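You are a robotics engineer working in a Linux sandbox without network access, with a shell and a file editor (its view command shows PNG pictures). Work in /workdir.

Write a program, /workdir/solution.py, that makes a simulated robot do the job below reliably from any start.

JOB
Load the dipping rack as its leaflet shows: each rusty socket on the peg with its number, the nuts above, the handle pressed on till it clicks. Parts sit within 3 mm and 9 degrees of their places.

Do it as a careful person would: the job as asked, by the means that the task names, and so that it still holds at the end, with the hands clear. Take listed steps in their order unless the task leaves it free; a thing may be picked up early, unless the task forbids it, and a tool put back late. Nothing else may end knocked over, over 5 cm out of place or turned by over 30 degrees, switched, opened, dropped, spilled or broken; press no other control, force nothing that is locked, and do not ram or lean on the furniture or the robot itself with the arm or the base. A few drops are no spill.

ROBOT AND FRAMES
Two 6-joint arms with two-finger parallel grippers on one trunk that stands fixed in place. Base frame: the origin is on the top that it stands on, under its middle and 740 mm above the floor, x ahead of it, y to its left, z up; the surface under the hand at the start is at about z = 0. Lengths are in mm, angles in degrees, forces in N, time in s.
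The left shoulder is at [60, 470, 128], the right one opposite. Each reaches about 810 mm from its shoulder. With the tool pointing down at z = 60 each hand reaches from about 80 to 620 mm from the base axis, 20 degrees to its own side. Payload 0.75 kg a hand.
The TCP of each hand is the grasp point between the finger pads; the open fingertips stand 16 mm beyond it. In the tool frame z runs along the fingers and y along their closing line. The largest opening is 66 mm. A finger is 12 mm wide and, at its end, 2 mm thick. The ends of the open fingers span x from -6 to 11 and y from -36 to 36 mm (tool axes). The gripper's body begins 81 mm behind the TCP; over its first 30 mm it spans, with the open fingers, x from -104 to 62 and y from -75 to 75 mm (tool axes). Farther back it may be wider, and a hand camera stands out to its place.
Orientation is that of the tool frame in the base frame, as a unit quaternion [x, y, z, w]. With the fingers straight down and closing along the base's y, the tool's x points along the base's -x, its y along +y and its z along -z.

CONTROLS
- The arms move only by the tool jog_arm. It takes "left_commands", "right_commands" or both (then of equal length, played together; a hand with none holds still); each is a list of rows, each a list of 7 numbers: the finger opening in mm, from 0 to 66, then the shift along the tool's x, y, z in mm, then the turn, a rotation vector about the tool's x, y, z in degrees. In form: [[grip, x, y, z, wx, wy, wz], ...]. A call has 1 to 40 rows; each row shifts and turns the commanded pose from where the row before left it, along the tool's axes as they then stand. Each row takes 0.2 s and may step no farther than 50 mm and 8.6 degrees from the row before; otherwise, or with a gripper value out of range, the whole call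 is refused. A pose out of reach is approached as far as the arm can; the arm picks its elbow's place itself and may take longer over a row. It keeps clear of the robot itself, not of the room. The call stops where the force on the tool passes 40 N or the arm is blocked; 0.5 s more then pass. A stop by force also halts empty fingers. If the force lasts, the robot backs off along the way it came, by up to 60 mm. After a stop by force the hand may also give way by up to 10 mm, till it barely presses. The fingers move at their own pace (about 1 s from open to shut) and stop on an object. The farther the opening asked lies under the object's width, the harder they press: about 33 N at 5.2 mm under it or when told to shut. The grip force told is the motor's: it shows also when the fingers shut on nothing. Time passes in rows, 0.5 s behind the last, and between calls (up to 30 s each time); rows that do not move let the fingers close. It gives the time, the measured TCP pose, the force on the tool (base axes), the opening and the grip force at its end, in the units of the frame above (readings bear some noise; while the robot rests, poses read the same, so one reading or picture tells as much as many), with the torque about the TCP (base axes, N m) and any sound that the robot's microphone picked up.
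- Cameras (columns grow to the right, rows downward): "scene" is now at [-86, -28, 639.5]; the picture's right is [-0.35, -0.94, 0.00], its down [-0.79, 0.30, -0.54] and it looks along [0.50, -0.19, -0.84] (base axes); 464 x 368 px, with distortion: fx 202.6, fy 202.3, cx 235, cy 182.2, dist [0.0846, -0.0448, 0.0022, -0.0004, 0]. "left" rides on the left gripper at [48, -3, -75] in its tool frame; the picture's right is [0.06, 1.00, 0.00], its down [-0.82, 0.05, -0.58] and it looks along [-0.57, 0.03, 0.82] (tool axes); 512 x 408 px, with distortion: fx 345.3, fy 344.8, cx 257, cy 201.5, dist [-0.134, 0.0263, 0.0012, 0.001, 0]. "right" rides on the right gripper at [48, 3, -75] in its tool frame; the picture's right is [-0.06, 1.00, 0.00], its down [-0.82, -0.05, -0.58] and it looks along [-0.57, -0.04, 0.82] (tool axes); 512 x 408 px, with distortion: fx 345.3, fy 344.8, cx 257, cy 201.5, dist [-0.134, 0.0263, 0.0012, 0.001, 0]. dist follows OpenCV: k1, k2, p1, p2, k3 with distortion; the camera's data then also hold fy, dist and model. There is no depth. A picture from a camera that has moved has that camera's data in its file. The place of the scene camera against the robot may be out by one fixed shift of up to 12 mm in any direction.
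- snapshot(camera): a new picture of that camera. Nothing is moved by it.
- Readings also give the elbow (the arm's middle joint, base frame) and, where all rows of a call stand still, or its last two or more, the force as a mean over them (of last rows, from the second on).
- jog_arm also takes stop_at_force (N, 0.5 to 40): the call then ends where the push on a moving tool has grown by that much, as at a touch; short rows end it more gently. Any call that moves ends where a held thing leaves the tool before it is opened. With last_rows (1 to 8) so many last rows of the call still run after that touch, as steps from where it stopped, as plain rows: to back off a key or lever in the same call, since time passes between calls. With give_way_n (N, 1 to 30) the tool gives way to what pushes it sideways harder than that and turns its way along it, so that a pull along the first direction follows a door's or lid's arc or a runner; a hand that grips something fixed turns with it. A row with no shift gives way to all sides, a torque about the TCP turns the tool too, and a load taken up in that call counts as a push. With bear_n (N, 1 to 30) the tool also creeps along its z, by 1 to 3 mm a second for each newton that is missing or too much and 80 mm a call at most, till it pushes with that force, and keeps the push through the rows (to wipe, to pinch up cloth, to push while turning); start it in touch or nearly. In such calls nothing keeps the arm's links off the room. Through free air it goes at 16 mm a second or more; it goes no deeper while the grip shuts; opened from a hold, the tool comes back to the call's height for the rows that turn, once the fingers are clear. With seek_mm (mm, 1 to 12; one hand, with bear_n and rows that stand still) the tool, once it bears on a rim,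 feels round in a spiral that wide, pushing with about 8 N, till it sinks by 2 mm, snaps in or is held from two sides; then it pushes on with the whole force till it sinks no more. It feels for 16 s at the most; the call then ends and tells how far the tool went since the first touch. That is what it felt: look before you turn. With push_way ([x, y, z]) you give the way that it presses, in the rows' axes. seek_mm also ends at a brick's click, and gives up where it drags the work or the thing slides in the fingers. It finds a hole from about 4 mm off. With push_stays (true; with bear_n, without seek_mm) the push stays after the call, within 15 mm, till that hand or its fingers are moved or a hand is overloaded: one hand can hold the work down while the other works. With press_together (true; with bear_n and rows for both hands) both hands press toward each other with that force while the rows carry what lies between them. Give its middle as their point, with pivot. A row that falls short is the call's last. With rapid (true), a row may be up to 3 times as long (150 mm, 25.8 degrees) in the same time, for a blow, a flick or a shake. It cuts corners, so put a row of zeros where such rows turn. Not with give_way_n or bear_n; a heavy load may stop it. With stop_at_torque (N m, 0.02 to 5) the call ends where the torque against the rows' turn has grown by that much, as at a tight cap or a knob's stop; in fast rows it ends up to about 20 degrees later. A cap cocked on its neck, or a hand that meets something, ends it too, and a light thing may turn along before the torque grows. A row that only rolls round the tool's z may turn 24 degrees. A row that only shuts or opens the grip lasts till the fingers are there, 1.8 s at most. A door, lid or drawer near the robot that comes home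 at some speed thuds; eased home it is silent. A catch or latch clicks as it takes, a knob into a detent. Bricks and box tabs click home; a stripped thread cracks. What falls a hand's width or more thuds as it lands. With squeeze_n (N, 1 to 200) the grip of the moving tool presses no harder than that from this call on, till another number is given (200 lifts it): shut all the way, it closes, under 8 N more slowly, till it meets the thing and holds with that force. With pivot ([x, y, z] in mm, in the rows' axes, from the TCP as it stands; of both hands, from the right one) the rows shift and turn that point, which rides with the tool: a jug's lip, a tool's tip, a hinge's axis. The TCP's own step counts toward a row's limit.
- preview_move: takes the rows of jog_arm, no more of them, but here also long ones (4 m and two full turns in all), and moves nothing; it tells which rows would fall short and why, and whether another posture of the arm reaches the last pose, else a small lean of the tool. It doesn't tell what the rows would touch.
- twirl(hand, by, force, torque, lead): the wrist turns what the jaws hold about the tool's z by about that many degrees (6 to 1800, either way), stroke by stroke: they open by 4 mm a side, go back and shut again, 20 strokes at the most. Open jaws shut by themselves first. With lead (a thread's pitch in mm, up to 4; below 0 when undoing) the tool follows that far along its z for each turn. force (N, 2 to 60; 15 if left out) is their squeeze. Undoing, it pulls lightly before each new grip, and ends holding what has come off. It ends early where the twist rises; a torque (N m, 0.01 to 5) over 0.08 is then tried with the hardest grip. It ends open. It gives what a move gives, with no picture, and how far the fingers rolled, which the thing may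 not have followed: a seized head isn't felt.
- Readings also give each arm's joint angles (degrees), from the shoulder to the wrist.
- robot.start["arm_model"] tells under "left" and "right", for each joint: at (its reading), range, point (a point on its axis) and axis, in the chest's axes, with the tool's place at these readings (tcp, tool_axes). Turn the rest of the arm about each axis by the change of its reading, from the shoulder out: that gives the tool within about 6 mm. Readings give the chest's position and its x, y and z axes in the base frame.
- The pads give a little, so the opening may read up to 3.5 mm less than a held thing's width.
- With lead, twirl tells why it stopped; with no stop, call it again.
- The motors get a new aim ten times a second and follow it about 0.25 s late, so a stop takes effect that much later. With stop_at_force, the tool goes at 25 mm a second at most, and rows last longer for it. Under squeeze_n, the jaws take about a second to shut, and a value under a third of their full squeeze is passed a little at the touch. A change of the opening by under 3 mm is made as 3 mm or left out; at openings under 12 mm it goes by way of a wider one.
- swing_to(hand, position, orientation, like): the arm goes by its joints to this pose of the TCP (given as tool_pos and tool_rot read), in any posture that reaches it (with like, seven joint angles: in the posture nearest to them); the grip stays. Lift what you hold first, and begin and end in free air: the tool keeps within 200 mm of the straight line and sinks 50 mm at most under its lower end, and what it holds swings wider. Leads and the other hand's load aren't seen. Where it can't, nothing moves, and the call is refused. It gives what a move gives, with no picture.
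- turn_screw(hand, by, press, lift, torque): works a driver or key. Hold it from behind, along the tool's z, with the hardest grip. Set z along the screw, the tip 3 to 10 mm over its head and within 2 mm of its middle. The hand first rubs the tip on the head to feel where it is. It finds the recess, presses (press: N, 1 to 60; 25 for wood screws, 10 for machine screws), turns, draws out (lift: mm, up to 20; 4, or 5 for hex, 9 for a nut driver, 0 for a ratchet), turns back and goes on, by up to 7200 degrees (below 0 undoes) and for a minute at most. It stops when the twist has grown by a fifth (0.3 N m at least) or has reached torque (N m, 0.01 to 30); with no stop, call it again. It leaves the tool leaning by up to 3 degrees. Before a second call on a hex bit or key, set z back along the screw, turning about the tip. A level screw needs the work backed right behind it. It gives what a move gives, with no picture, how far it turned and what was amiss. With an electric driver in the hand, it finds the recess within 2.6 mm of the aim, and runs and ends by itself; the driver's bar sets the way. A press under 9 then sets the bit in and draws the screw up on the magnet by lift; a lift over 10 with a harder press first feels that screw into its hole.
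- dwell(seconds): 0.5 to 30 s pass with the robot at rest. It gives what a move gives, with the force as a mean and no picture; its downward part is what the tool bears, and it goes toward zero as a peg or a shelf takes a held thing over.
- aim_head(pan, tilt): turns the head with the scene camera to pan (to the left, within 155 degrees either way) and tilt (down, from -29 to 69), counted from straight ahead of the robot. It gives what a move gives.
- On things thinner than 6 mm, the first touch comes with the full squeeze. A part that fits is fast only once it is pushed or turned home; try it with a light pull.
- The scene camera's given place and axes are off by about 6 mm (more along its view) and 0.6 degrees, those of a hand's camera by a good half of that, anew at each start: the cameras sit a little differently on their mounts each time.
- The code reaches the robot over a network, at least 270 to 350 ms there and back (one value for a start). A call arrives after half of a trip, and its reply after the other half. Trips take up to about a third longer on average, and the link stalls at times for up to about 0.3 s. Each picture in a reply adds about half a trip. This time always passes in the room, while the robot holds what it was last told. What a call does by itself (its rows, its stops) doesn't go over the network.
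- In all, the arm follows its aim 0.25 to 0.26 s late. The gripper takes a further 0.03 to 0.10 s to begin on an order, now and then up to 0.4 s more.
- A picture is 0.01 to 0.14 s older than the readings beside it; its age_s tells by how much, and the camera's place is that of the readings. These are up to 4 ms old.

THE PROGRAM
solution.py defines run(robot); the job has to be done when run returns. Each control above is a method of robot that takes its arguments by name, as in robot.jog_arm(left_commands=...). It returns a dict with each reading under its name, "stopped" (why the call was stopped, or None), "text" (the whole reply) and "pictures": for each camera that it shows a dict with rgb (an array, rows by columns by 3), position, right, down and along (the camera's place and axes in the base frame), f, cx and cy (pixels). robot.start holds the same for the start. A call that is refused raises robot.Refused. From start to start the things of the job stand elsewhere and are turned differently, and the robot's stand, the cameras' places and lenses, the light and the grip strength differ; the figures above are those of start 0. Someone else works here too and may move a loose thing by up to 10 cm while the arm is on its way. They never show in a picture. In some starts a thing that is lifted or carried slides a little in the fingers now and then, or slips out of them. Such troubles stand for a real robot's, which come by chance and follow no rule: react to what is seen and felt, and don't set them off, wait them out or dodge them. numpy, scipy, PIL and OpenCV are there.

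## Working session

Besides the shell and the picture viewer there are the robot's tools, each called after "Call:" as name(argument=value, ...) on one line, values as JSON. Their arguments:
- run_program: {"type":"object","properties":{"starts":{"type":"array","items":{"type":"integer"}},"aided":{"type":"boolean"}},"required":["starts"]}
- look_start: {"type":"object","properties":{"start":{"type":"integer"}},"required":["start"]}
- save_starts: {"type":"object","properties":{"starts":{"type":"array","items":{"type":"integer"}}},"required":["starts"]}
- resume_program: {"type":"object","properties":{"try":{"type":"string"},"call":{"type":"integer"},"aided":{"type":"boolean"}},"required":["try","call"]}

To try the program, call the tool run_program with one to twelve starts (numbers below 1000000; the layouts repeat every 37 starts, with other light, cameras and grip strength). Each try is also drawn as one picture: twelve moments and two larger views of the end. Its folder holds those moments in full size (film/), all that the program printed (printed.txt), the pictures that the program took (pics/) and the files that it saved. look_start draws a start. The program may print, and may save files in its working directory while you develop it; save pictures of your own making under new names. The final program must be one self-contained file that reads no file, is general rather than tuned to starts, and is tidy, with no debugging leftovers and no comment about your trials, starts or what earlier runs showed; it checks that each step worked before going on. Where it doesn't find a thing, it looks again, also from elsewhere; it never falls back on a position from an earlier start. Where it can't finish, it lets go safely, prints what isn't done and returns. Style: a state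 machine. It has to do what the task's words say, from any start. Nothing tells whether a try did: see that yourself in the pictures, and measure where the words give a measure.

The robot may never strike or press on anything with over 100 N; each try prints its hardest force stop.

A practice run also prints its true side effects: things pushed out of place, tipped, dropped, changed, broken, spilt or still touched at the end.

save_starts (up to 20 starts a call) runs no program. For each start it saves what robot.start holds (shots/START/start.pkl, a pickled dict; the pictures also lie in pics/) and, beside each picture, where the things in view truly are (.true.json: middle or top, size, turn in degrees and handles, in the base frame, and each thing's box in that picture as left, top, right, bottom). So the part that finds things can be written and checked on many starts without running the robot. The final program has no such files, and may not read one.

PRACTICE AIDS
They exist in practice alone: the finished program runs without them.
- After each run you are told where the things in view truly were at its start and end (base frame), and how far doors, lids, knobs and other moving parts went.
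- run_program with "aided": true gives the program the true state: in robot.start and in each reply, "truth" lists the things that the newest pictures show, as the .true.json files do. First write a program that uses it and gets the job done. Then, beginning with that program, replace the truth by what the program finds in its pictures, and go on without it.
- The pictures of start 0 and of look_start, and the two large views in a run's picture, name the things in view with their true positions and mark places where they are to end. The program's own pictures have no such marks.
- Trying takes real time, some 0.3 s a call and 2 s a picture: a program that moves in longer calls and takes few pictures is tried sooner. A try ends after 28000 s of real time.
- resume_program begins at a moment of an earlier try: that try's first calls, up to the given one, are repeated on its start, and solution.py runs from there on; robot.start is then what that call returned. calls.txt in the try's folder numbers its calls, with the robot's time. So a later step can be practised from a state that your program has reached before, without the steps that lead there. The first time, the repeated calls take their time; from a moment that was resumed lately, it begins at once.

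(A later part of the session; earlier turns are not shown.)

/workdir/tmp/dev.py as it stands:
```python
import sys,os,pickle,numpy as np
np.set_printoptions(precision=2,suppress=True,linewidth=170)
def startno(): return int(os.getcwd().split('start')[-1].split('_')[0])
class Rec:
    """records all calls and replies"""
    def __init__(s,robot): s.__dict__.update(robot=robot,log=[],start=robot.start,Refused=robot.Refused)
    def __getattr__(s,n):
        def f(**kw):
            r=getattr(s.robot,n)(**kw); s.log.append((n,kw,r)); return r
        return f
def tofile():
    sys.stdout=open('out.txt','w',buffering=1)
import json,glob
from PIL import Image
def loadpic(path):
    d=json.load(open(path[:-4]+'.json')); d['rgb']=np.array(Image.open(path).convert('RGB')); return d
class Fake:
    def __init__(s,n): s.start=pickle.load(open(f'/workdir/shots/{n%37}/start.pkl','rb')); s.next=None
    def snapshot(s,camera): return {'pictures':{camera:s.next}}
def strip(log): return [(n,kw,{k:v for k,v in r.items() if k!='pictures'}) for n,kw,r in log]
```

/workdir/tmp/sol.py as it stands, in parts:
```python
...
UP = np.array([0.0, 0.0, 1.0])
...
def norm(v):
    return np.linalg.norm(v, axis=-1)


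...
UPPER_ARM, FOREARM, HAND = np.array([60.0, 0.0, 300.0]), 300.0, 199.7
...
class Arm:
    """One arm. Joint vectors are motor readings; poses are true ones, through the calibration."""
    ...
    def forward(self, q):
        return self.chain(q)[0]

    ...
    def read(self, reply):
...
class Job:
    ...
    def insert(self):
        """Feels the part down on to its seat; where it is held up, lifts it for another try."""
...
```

```bash
cd /workdir; cat runs/030_start43/out.txt
```

```text
out 0.9 [287.9, -10.2, 211.5] [64.6, 52.0, 0.0, 9.0, 0.0, 120.2, 64.3] None [('left hand out of reach, approached as far as the arm can', 'row 1 (row 1: the arm is stretched; short by 5.0 mm and 0.0 degrees)')]
out 1.9 [287.9, -10.2, 211.4] [64.6, 52.0, 0.0, 9.0, 0.0, 120.2, 64.3] None [('left hand out of reach, approached as far as the arm can', 'row 1 (row 1: the arm is stretched; short by 5.0 mm and 0.0 degrees)')]
out 2.9 [287.9, -10.3, 211.3] [64.6, 52.0, 0.0, 9.0, 0.0, 120.2, 64.3] None [('left hand out of reach, approached as far as the arm can', 'row 1 (row 1: the arm is stretched; short by 5.0 mm and 0.0 degrees)')]
in 4.5 [286.5, -7.0, 211.3] [64.6, 55.5, 0.0, 1.9, 0.0, 124.2, 64.3] None []
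in 6.1 [286.5, -7.0, 211.3] [64.6, 55.5, 0.0, 1.8, 0.0, 124.3, 64.3] None []
in 7.7 [286.5, -6.9, 211.2] [64.6, 55.5, 0.0, 1.8, 0.0, 124.3, 64.3] None []
```

```bash
cd /workdir; cat > solution.py <<'E'
import sys,re; sys.path.insert(0,'/workdir/tmp')
from dev import *
from sol import *
def run(robot):
    tofile()
    arm=Arm(robot,'left')
    def show(t,r): print(t,r['clock'],r['left_tool_pos'],r['left_joint angles'],r['stopped'],[ v[:80] for k,v in r.items() if 'reach' in k]); arm.read(r)
    def way():
        p,R=arm.forward(arm.q); w=p-R[:,2]*HAND-arm.shoulder; w=w/norm(w); d=np.cross(np.cross(UP,w),w); return R.T@w,R.T@d/norm(d)
    def jog(t,*shifts): show(t,robot.jog_arm(left_commands=[[66,*map(float,s),0,0,0] for s in shifts]))
    w,d=way()
    for k in range(5): jog('out',w*.7,w*0)
    for k in range(3):
        w,d=way(); jog('up',*[-d*10-w*(.083+.166*i) for i in range(3)])
    for k in range(3):
        w,d=way(); jog('out',w*.7,w*0)
    for k in range(2):
        w,d=way(); jog('down',d*40-w*1.3)
    w,d=way(); jog('in',-w*2,-w*2,-w*3)
E
```

```text
(no output)
```

Call:
run_program(starts=[43])

```text
start 43: the program ran to its end; ended at 17 s after 14 calls; force stops 0; side effects: none; picture: runs/031_start43/film.png
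truly, at the start (base frame, mm): rusty size twelve socket middle [420.0, -84.0, 13.0], turned 124.0 degrees; rusty size fourteen socket middle [72.0, -237.0, 14.0], turned 125.0 degrees; rusty size seventeen socket middle [163.0, -4.0, 15.0], turned -161.0 degrees; rusty size nineteen socket middle [131.0, -134.0, 16.0], turned -90.0 degrees; rusty size twenty-two socket middle [449.0, -278.0, 17.0], turned 4.0 degrees; rusty size twenty-four socket middle [212.0, 90.0, 18.0], turned 75.0 degrees; long grey tube middle [322.0, 50.0, 22.0], turned 153.0 degrees; blue peg deck middle [348.0, -407.0, 13.0], turned -89.0 degrees; big rusty nut middle [222.0, -555.0, 7.0], turned 119.0 degrees; big rusty nut middle [222.0, -463.0, 7.0], turned -88.0 degrees; big rusty nut middle [528.0, -432.0, 7.0], turned -36.0 degrees; big rusty nut middle [226.0, 4.0, 7.0], turned 172.0 degrees; big rusty nut middle [404.0, -511.0, 7.0], turned 166.0 degrees; big rusty nut middle [479.0, -188.0, 7.0], turned 172.0 degrees; short black collar middle [339.0, -52.0, 7.0], turned -85.0 degrees; orange lifting handle middle [419.0, 73.0, 12.0], turned -16.0 degrees
truly, at the end (base frame, mm): rusty size twelve socket middle [420.0, -84.0, 13.0], turned 124.0 degrees; rusty size fourteen socket middle [72.0, -237.0, 14.0], turned 125.0 degrees; rusty size seventeen socket middle [163.0, -4.0, 15.0], turned -161.0 degrees; rusty size nineteen socket middle [131.0, -134.0, 16.0], turned -90.0 degrees; rusty size twenty-two socket middle [449.0, -278.0, 17.0], turned 4.0 degrees; rusty size twenty-four socket middle [212.0, 90.0, 18.0], turned 75.0 degrees; long grey tube middle [322.0, 50.0, 22.0], turned 153.0 degrees; blue peg deck middle [348.0, -407.0, 13.0], turned -89.0 degrees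; big rusty nut middle [222.0, -555.0, 7.0], turned 119.0 degrees; big rusty nut middle [222.0, -463.0, 7.0], turned -88.0 degrees; big rusty nut middle [528.0, -432.0, 7.0], turned -36.0 degrees; big rusty nut middle [226.0, 4.0, 7.0], turned 172.0 degrees; big rusty nut middle [404.0, -511.0, 7.0], turned 166.0 degrees; big rusty nut middle [479.0, -188.0, 7.0], turned 172.0 degrees; short black collar middle [339.0, -52.0, 7.0], turned -85.0 degrees; orange lifting handle middle [419.0, 73.0, 12.0], turned -16.0 degrees
```

```bash
cd /workdir; cat runs/031_start43/out.txt
```

```text
out 1.1 [287.9, -10.2, 211.4] [64.6, 52.0, 0.0, 9.0, 0.0, 120.2, 64.3] None []
out 2.3 [287.9, -10.3, 211.3] [64.6, 52.0, 0.0, 9.0, 0.0, 120.2, 64.3] None []
out 3.5 [288.0, -10.3, 211.3] [64.6, 52.0, 0.0, 9.0, 0.0, 120.2, 64.3] None []
out 4.7 [288.0, -10.3, 211.2] [64.6, 52.0, 0.0, 9.0, 0.0, 120.2, 64.3] None []
out 5.9 [288.0, -10.4, 211.2] [64.6, 52.0, 0.0, 9.0, 0.0, 120.1, 64.3] None []
up 7.3 [283.0, 0.6, 224.7] [64.6, 50.8, 0.0, 8.6, 0.0, 123.1, 64.3] None []
up 8.7 [276.6, 13.6, 250.9] [64.6, 47.8, 0.0, 8.8, 0.0, 125.6, 64.3] None []
up 10.1 [269.2, 28.8, 276.3] [64.6, 43.0, 0.0, 12.7, 0.0, 126.5, 64.4] None []
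out 11.3 [269.1, 29.0, 276.8] [64.6, 43.0, 0.0, 12.4, 0.0, 126.6, 64.4] None []
out 12.5 [268.9, 28.8, 277.4] [64.6, 43.0, 0.0, 12.4, 0.0, 126.6, 64.4] None []
out 13.7 [268.8, 28.9, 277.8] [64.6, 43.0, 0.0, 12.4, 0.0, 126.7, 64.4] None []
down 14.7 [276.4, 13.7, 257.6] [64.6, 45.4, 0.0, 12.2, 0.0, 123.4, 64.3] None []
down 15.7 [285.5, -5.1, 223.8] [64.6, 49.2, 0.0, 12.0, 0.0, 119.7, 64.3] None []
in 17.1 [284.6, -3.4, 206.6] [64.6, 43.3, 0.0, 27.2, 0.0, 111.8, 64.3] None []
```

```bash
cd /workdir; ls; ls src; wc -l src/*
```

```text
pics
runs
shots
solution.py
src
start0
tmp
a_geom.py
b_arm.py
c_view.py
d_plate.py
e_parts.py
f_spot.py
g_rack.py
h_bench.py
i_plan.py
j_job.py
  117 src/a_geom.py
  224 src/b_arm.py
  174 src/c_view.py
   57 src/d_plate.py
  112 src/e_parts.py
  236 src/f_spot.py
  143 src/g_rack.py
  159 src/h_bench.py
  237 src/i_plan.py
  513 src/j_job.py
 1972 total
```

```bash
cd /workdir; cat solution.py; cat tmp/build.sh; cat tmp/wrapper.py; cat tmp/ed.py
```

```text
import sys,re; sys.path.insert(0,'/workdir/tmp')
from dev import *
from sol import *
def run(robot):
    tofile()
    arm=Arm(robot,'left')
    def show(t,r): print(t,r['clock'],r['left_tool_pos'],r['left_joint angles'],r['stopped'],[ v[:80] for k,v in r.items() if 'reach' in k]); arm.read(r)
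    def way():
        p,R=arm.forward(arm.q); w=p-R[:,2]*HAND-arm.shoulder; w=w/norm(w); d=np.cross(np.cross(UP,w),w); return R.T@w,R.T@d/norm(d)
    def jog(t,*shifts): show(t,robot.jog_arm(left_commands=[[66,*map(float,s),0,0,0] for s in shifts]))
    w,d=way()
    for k in range(5): jog('out',w*.7,w*0)
    for k in range(3):
        w,d=way(); jog('up',*[-d*10-w*(.083+.166*i) for i in range(3)])
    for k in range(3):
        w,d=way(); jog('out',w*.7,w*0)
    for k in range(2):
        w,d=way(); jog('down',d*40-w*1.3)
    w,d=way(); jog('in',-w*2,-w*2,-w*3)
cd /workdir; cat src/[a-z]_*.py > tmp/sol.py
import sys; sys.path.insert(0,'/workdir/tmp')
from trace_ import *
def run(robot):
    traced(robot)
import glob
def sub(a,b,n=1):
    hits=[f for f in sorted(glob.glob('/workdir/src/*.py')) if a in open(f).read()]
    assert len(hits)==1 or (n==0 and hits),(hits,a[:80])
    for f in hits:
        s=open(f).read(); assert n==0 or s.count(a)==n,(f,s.count(a),a[:80]); open(f,'w').write(s.replace(a,b))
def between(a,b,new):
    """replace from the start of a up to (not including) b"""
    hits=[f for f in sorted(glob.glob('/workdir/src/*.py')) if a in open(f).read()]
    assert len(hits)==1,(hits,a)
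    s=open(hits[0]).read(); assert s.count(a)==1; i=s.index(a); j=s.index(b,i+len(a)) if b else len(s); open(hits[0],'w').write(s[:i]+new+s[j:])
```

```bash
cd /workdir; cat src/a_geom.py src/b_arm.py
```

```text
"""Loads the dipping rack: tube, sockets, deck, nuts, collar and handle, in the leaflet's order.

Both arms are first calibrated on the rack's hole pattern. Every part is then measured with a hand
camera, brought near the right arm if need be, measured again in the grip and felt onto its place.
Lengths are in mm and angles in degrees; a pose is a pair (position, rotation matrix).
"""
import re
from contextlib import suppress
from copy import copy
from dataclasses import dataclass
from functools import lru_cache
from itertools import chain, islice, product

import cv2
import numpy as np
from scipy.ndimage import uniform_filter
from scipy.optimize import linear_sum_assignment
from scipy.spatial.transform import Rotation

UP = np.array([0.0, 0.0, 1.0])


# ---------------------------------------------------------------- geometry

def turn(vector):
    return cv2.Rodrigues(np.radians(np.asarray(vector, float)))[0]


def turn_vector(R):
    return Rotation.from_matrix(R).as_rotvec(degrees=True)


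def rx(angle):
    return turn([angle, 0, 0])


def ry(angle):
    return turn([0, angle, 0])


def rz(angle):
    return turn([0, 0, angle])


def norm(v):
    return np.linalg.norm(v, axis=-1)


def wrap(angle, period=360.0):
    return (angle + period / 2) % period - period / 2


def bearing(v):
    return np.degrees(np.arctan2(v[..., 1], v[..., 0]))


def polar(radius, angle, z=0.0):
    a = np.radians(angle)
    return np.stack(np.broadcast_arrays(radius * np.cos(a), radius * np.sin(a), z), -1)


def compose(a, b):
    return a[0] + a[1] @ b[0], a[1] @ b[1]


def invert(a):
    return -a[1].T @ a[0], a[1].T


def apply(pose, points):
    return np.asarray(points, float) @ pose[1].T + pose[0]


def nudged(pose, step):
    """The pose shifted and turned along its own axes."""
    return compose(pose, (step[:3], turn(step[3:])))


def raised(pose, height):
    return pose[0] + UP * height, pose[1]


def lean(R):
    """Angle between a frame's z axis and the vertical."""
    return np.degrees(np.arccos(np.clip(R[2, 2], -1, 1)))


def heading(R):
    """Turn of a nearly upright frame about the vertical."""
    return np.degrees(np.arctan2(R[1, 0] - R[0, 1], R[0, 0] + R[1, 1]))


def hand_turn(yaw, pitch=0.0, roll=0.0):
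    """Fingers down, the camera facing towards yaw; pitch swings the fingers that way."""
    return rz(yaw) @ ry(-pitch) @ rx(roll) @ ry(180)


def jacobian(function, x, step=1e-3):
    value = function(x)
    return value, np.stack([(function(x + e * step) - value) / step for e in np.eye(len(x))], 1)


def minimise(residuals, x, rounds):
    for _ in range(rounds):
        value, J = jacobian(residuals, x)
        x = x - np.linalg.lstsq(J, value, rcond=None)[0]
    return x


class Trouble(Exception):
    """A step did not work."""


class Stopped(Trouble):
    """An arm did not get through its move."""


# ---------------------------------------------------------------- arms

UPPER_ARM, FOREARM, HAND = np.array([60.0, 0.0, 300.0]), 300.0, 199.7
FINGERTIP = 16.0
OPEN = 66.0
WRIST_SAG = 3.9e-3
FARTHEST_BACK, STRETCHED = -15.0, 20.0
OWN_AXES = np.array([[0.0, 0.0], [60.0, 470.0], [60.0, -470.0]])
OWN_SPACE = 215.0
ASTRAY = 7.0
STUCK = np.array([0.05, 0.12, 0.12, 0.3, 0.1, 0.4])
TOUCH = 4.5


class Arm:
    """One arm. Joint vectors are motor readings; poses are true ones, through the calibration."""

    def __init__(self, robot, side):
        self.robot, self.side = robot, side
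        self.sign = 1.0 if side == "left" else -1.0
        start = robot.start
        self.shoulder = np.add(start["arm_model"][side]["point"][1], start["chest position"])
        self.calibration = np.zeros(12)
        self.clicked = False
        self.read(start)
        self.mount = compose(invert(self.forward(self.q)), told_pose(start["pictures"][side]))
        self.aim = self.q.copy()
        self.grip = OPEN
        self.drag = 0.0
        self.tint = None
        self.forget_lag()

    def forget_lag(self):
        self.lag = {1: np.zeros(6), -1: np.zeros(6)}

    def chain(self, q):
        """The tool's pose, and the axes of the forearm's roll and the wrist's pitch."""
        upper = rz(-self.sign * q[0]) @ ry(q[1])
        fore = upper @ ry(q[2])
        wrist = fore @ rz(-self.sign * q[3]) @ ry(q[4])
        p = self.shoulder + upper @ UPPER_ARM + fore[:, 2] * FOREARM + wrist[:, 2] * HAND
        return (p, wrist @ rz(-self.sign * q[5])), -self.sign * fore[:, 2], wrist[:, 1]

    def forward(self, q):
        return self.chain(q)[0]

    def inverse(self, pose):
        p, R = pose
        w = p - R[:, 2] * HAND - self.shoulder
        upper, kink = norm(UPPER_ARM), np.degrees(np.arctan2(UPPER_ARM[0], UPPER_ARM[2]))
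        bend = np.arccos(np.clip((w @ w - upper ** 2 - FOREARM ** 2) / (2 * upper * FOREARM), -1, 1))
        lift = (np.arctan2(norm(w[:2]), w[2])
                - np.arctan2(FOREARM * np.sin(bend), upper + FOREARM * np.cos(bend)))
        M = (rz(bearing(w)) @ ry(np.degrees(lift + bend))).T @ R
        return np.array([-self.sign * bearing(w), np.degrees(lift) - kink, np.degrees(bend) + kink,
                         -self.sign * bearing(M[:, 2]), lean(M),
                         -self.sign * np.degrees(np.arctan2(M[2, 1], -M[2, 0]))])

    def error(self, q, calibration):
        """How far the joints truly stand from their readings: offsets and the sag of the wrist."""
        (_, R), roll_axis, pitch_axis = self.chain(q)
        centre = 95 * R[:, 2] - 10 * R[:, 0]
        moment = WRIST_SAG * np.array([-centre[1], centre[0], 0.0])
        return calibration[6:] + [0, 0, 0, roll_axis @ moment, pitch_axis @ moment, 0]

    def tool(self, q=None):
        q = self.q if q is None else q
        return self.forward(q + self.error(q, self.calibration))

    def camera(self, q, calibration):
        tool = self.forward(q + self.error(q, calibration))
        return compose(tool, (self.mount[0] + calibration[:3], turn(calibration[3:6]) @ self.mount[1]))

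    def joints(self, pose):
        q = self.inverse(pose)
        q = q - self.error(q, self.calibration)
        q[5] = wrap(q[5])
        return q

    def margin(self, pose):
        """Degrees by which a pose stays within the joints' ranges and keeps the upper arm off the wall."""
        q = self.joints(pose)
        return min(3 * (q[1] - FARTHEST_BACK), 67 - q[1], q[2] - 26, 160 - q[2], 110 - abs(q[3]),
                   q[4] - 12, 123 - q[4], 171 - abs(q[5]))

    def allows(self, poses, gap):
        """Whether the robot lets the hand take these poses; it is asked about those near its own body."""
        p, R = poses[0]
        inward = min(OWN_AXES - p[:2], key=norm)
        if norm(inward) > OWN_SPACE:
            return True
        inward = np.r_[inward / norm(inward), -0.7]
        clear = self.joints((p - 90 * inward, R))
        goals = [self.joints((p + 4 * inward, R)) for p, R in poses]
        way = [*np.linspace(self.aim, clear, 16)[1:], *np.linspace(clear, goals[0], 5)[1:-1], *goals]
        short = self.robot.preview_move(**self.rows(way, gap)).get(f"{self.side} hand would fall short", "")
        return all(int(row) <= 15 for row in re.findall(r"\d+", short.split("(")[0]))

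    def aimed(self, target, R, distance):
        """The tool's pose, turned by R, that has the camera look at the target from a distance."""
        return target - R @ (self.mount[0] + distance * self.mount[1][:, 2]), R

    def read(self, reply):
        side = self.side
        self.reply = reply
        self.q = self.inverse((np.array(reply[side + "_tool_pos"], float),
                               Rotation.from_quat(reply[side + "_tool_rot"]).as_matrix()))
        self.gap = reply[side + "_finger_gap"]
        self.force = np.array(reply[side + "_wrist_force"], float)
        self.clicked |= any(sound in str(reply.get("heard")) for sound in ("snap", "click"))

    def look(self):
        picture = self.robot.snapshot(camera=self.side)["pictures"][self.side]
        q = self.inverse(compose(told_pose(picture), invert(self.mount)))
        view = View(picture, self.camera(q, self.calibration))
        view.q, view.tool = q, self.tool(q)
        view.hide_fingers(self.gap)
        return view

    def rows(self, aims, grip):
        poses = [self.forward(q) for q in [self.aim, *aims]]
        steps = [compose(invert(a), b) for a, b in zip(poses, poses[1:])]
        return {self.side + "_commands": [[float(v) for v in (grip, *p, *turn_vector(R))] for p, R in steps]}

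    def send(self, aims):
        """Commands the joint vectors one after another; raises Stopped if the arm does not get through."""
        for first in range(0, len(aims), 40):
            batch = aims[first:first + 40]
            self.read(self.robot.jog_arm(**self.rows(batch, self.grip)))
            self.aim = np.array(batch[-1])
            short = abs(self.aim - self.q).max() > ASTRAY or any("out of reach" in key for key in self.reply)
            if self.reply["stopped"] or short:
                self.aim = self.q.copy()
                raise Stopped(f"the {self.side} arm stopped: {self.reply['stopped'] or 'it fell short'}")

    def bend_elbow(self):
        """Brings an arm that stands stretched, or beyond, into the posture that all its moves assume."""
        if self.reply[self.side + "_joint angles"][3] < STRETCHED:
            q = self.q + [0, -15, 30, 0, -15, 0]
            p, R = self.forward(q)
            self.read(self.robot.swing_to(hand=self.side, position=p.tolist(), like=np.insert(q, 2, 0).tolist(),
                                          orientation=Rotation.from_matrix(R).as_quat().tolist()))
            self.aim = q

    def between(self, a, b, step):
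        """Joint vectors from a to b, each within one row's reach of the one before."""
        count = int(abs(b - a).max() / 7.5) + 1
        while True:
            way = [a + (b - a) * t for t in np.linspace(0, 1, count + 1)]
            poses = [self.forward(q) for q in way]
            excess = max(max(norm(m[0] - n[0]) / step, norm(turn_vector(m[1].T @ n[1])) / 8)
                         for m, n in zip(poses, poses[1:]))
            if excess <= 1:
                return way[1:]
            count = max(count + 1, int(count * excess))

    def through(self, targets, step=30.0):
        """Moves through joint vectors in free air, leading each joint by the lag it last showed."""
        aims, lead, last, sense = [self.aim], self.aim - self.q, self.q, np.zeros(6)
        for q in targets:
            moves = abs(q - last) > 0.03
            sense = np.where(moves, np.sign(q - last), sense)
            last = np.where(moves, q, last)
            lead = np.select([sense > 0, sense < 0], [self.lag[1], self.lag[-1]], lead)
            aims += self.between(aims[-1], q + lead, step)
        self.send(aims[1:])
        for way in (1, -1):
            self.lag[way] = np.where(sense == way, np.clip(self.aim - self.q, -3, 3), self.lag[way])

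    def line(self, goal):
        """A straight move in free air that begins and ends gently."""
        p, R = self.tool()
        swing = turn_vector(R.T @ goal[1])
        count = int(max(np.sqrt(norm(goal[0] - p)), norm(swing) / 4)) + 1
        shares = (1 - np.cos(np.linspace(0, np.pi, count + 1)[1:])) / 2
        self.through([self.joints((p + (goal[0] - p) * t, R @ turn(swing * t))) for t in shares])
        if p[2] - goal[0][2] > 8:
            self.drag = self.force[2]

    def miss(self, goal, q=None):
        p, R = self.tool(q)
        return np.r_[p - goal[0], turn_vector(R @ goal[1].T)]

    def step_to(self, goal):
        """A short, exact move; joints that would barely move stay stuck and the others make up for them."""
        q = self.joints(goal)
        free = abs(q - self.q) >= STUCK
        q = np.where(free, q, self.q)
        off, J = jacobian(lambda v: self.miss(goal, v) * [3, 3, 1, 1.5, 1.5, 1], q)
        q[free] -= np.linalg.lstsq(J[:, free], off, rcond=None)[0]
        self.through([q], 6)

    def creep(self, goal, step, way=UP):
        """Closes in on the goal along a line in short steps; tells whether it got there without bearing on anything."""
        lag, left = dict(self.lag), self.miss(goal)[:3] @ way
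        for _ in range(int(left / step) + 6):
            if left < 1:
                return True
            stride = left / max(1, np.ceil(left / step - 0.3))
            self.step_to((goal[0] + way * (left - stride), goal[1]))
            before, left = left, self.miss(goal)[:3] @ way
            if self.force[2] - self.drag > TOUCH * (1 if before - left < 0.7 * stride else 2):
                break
        self.lag = lag
        return False

    def centre(self, goal, within):
        """Corrects the hand's place sideways, without rising."""
        for _ in range(3):
            miss = self.miss(goal)
            if norm(miss[:2]) > within:
                self.step_to(raised(goal, np.clip(miss[2], -1.5, 0)))

    def push(self, shift):
        """Shifts the command without minding the lag, as is needed in contact."""
        p, R = self.forward(self.aim)
        count = int(norm(shift) / 4) + 1
        self.send([self.inverse((p + shift * (i + 1) / count, R)) for i in range(count)])

    def fingers(self, opening):
        self.grip = float(np.clip(opening, 0, OPEN))
        self.send([self.aim] * 2)
```

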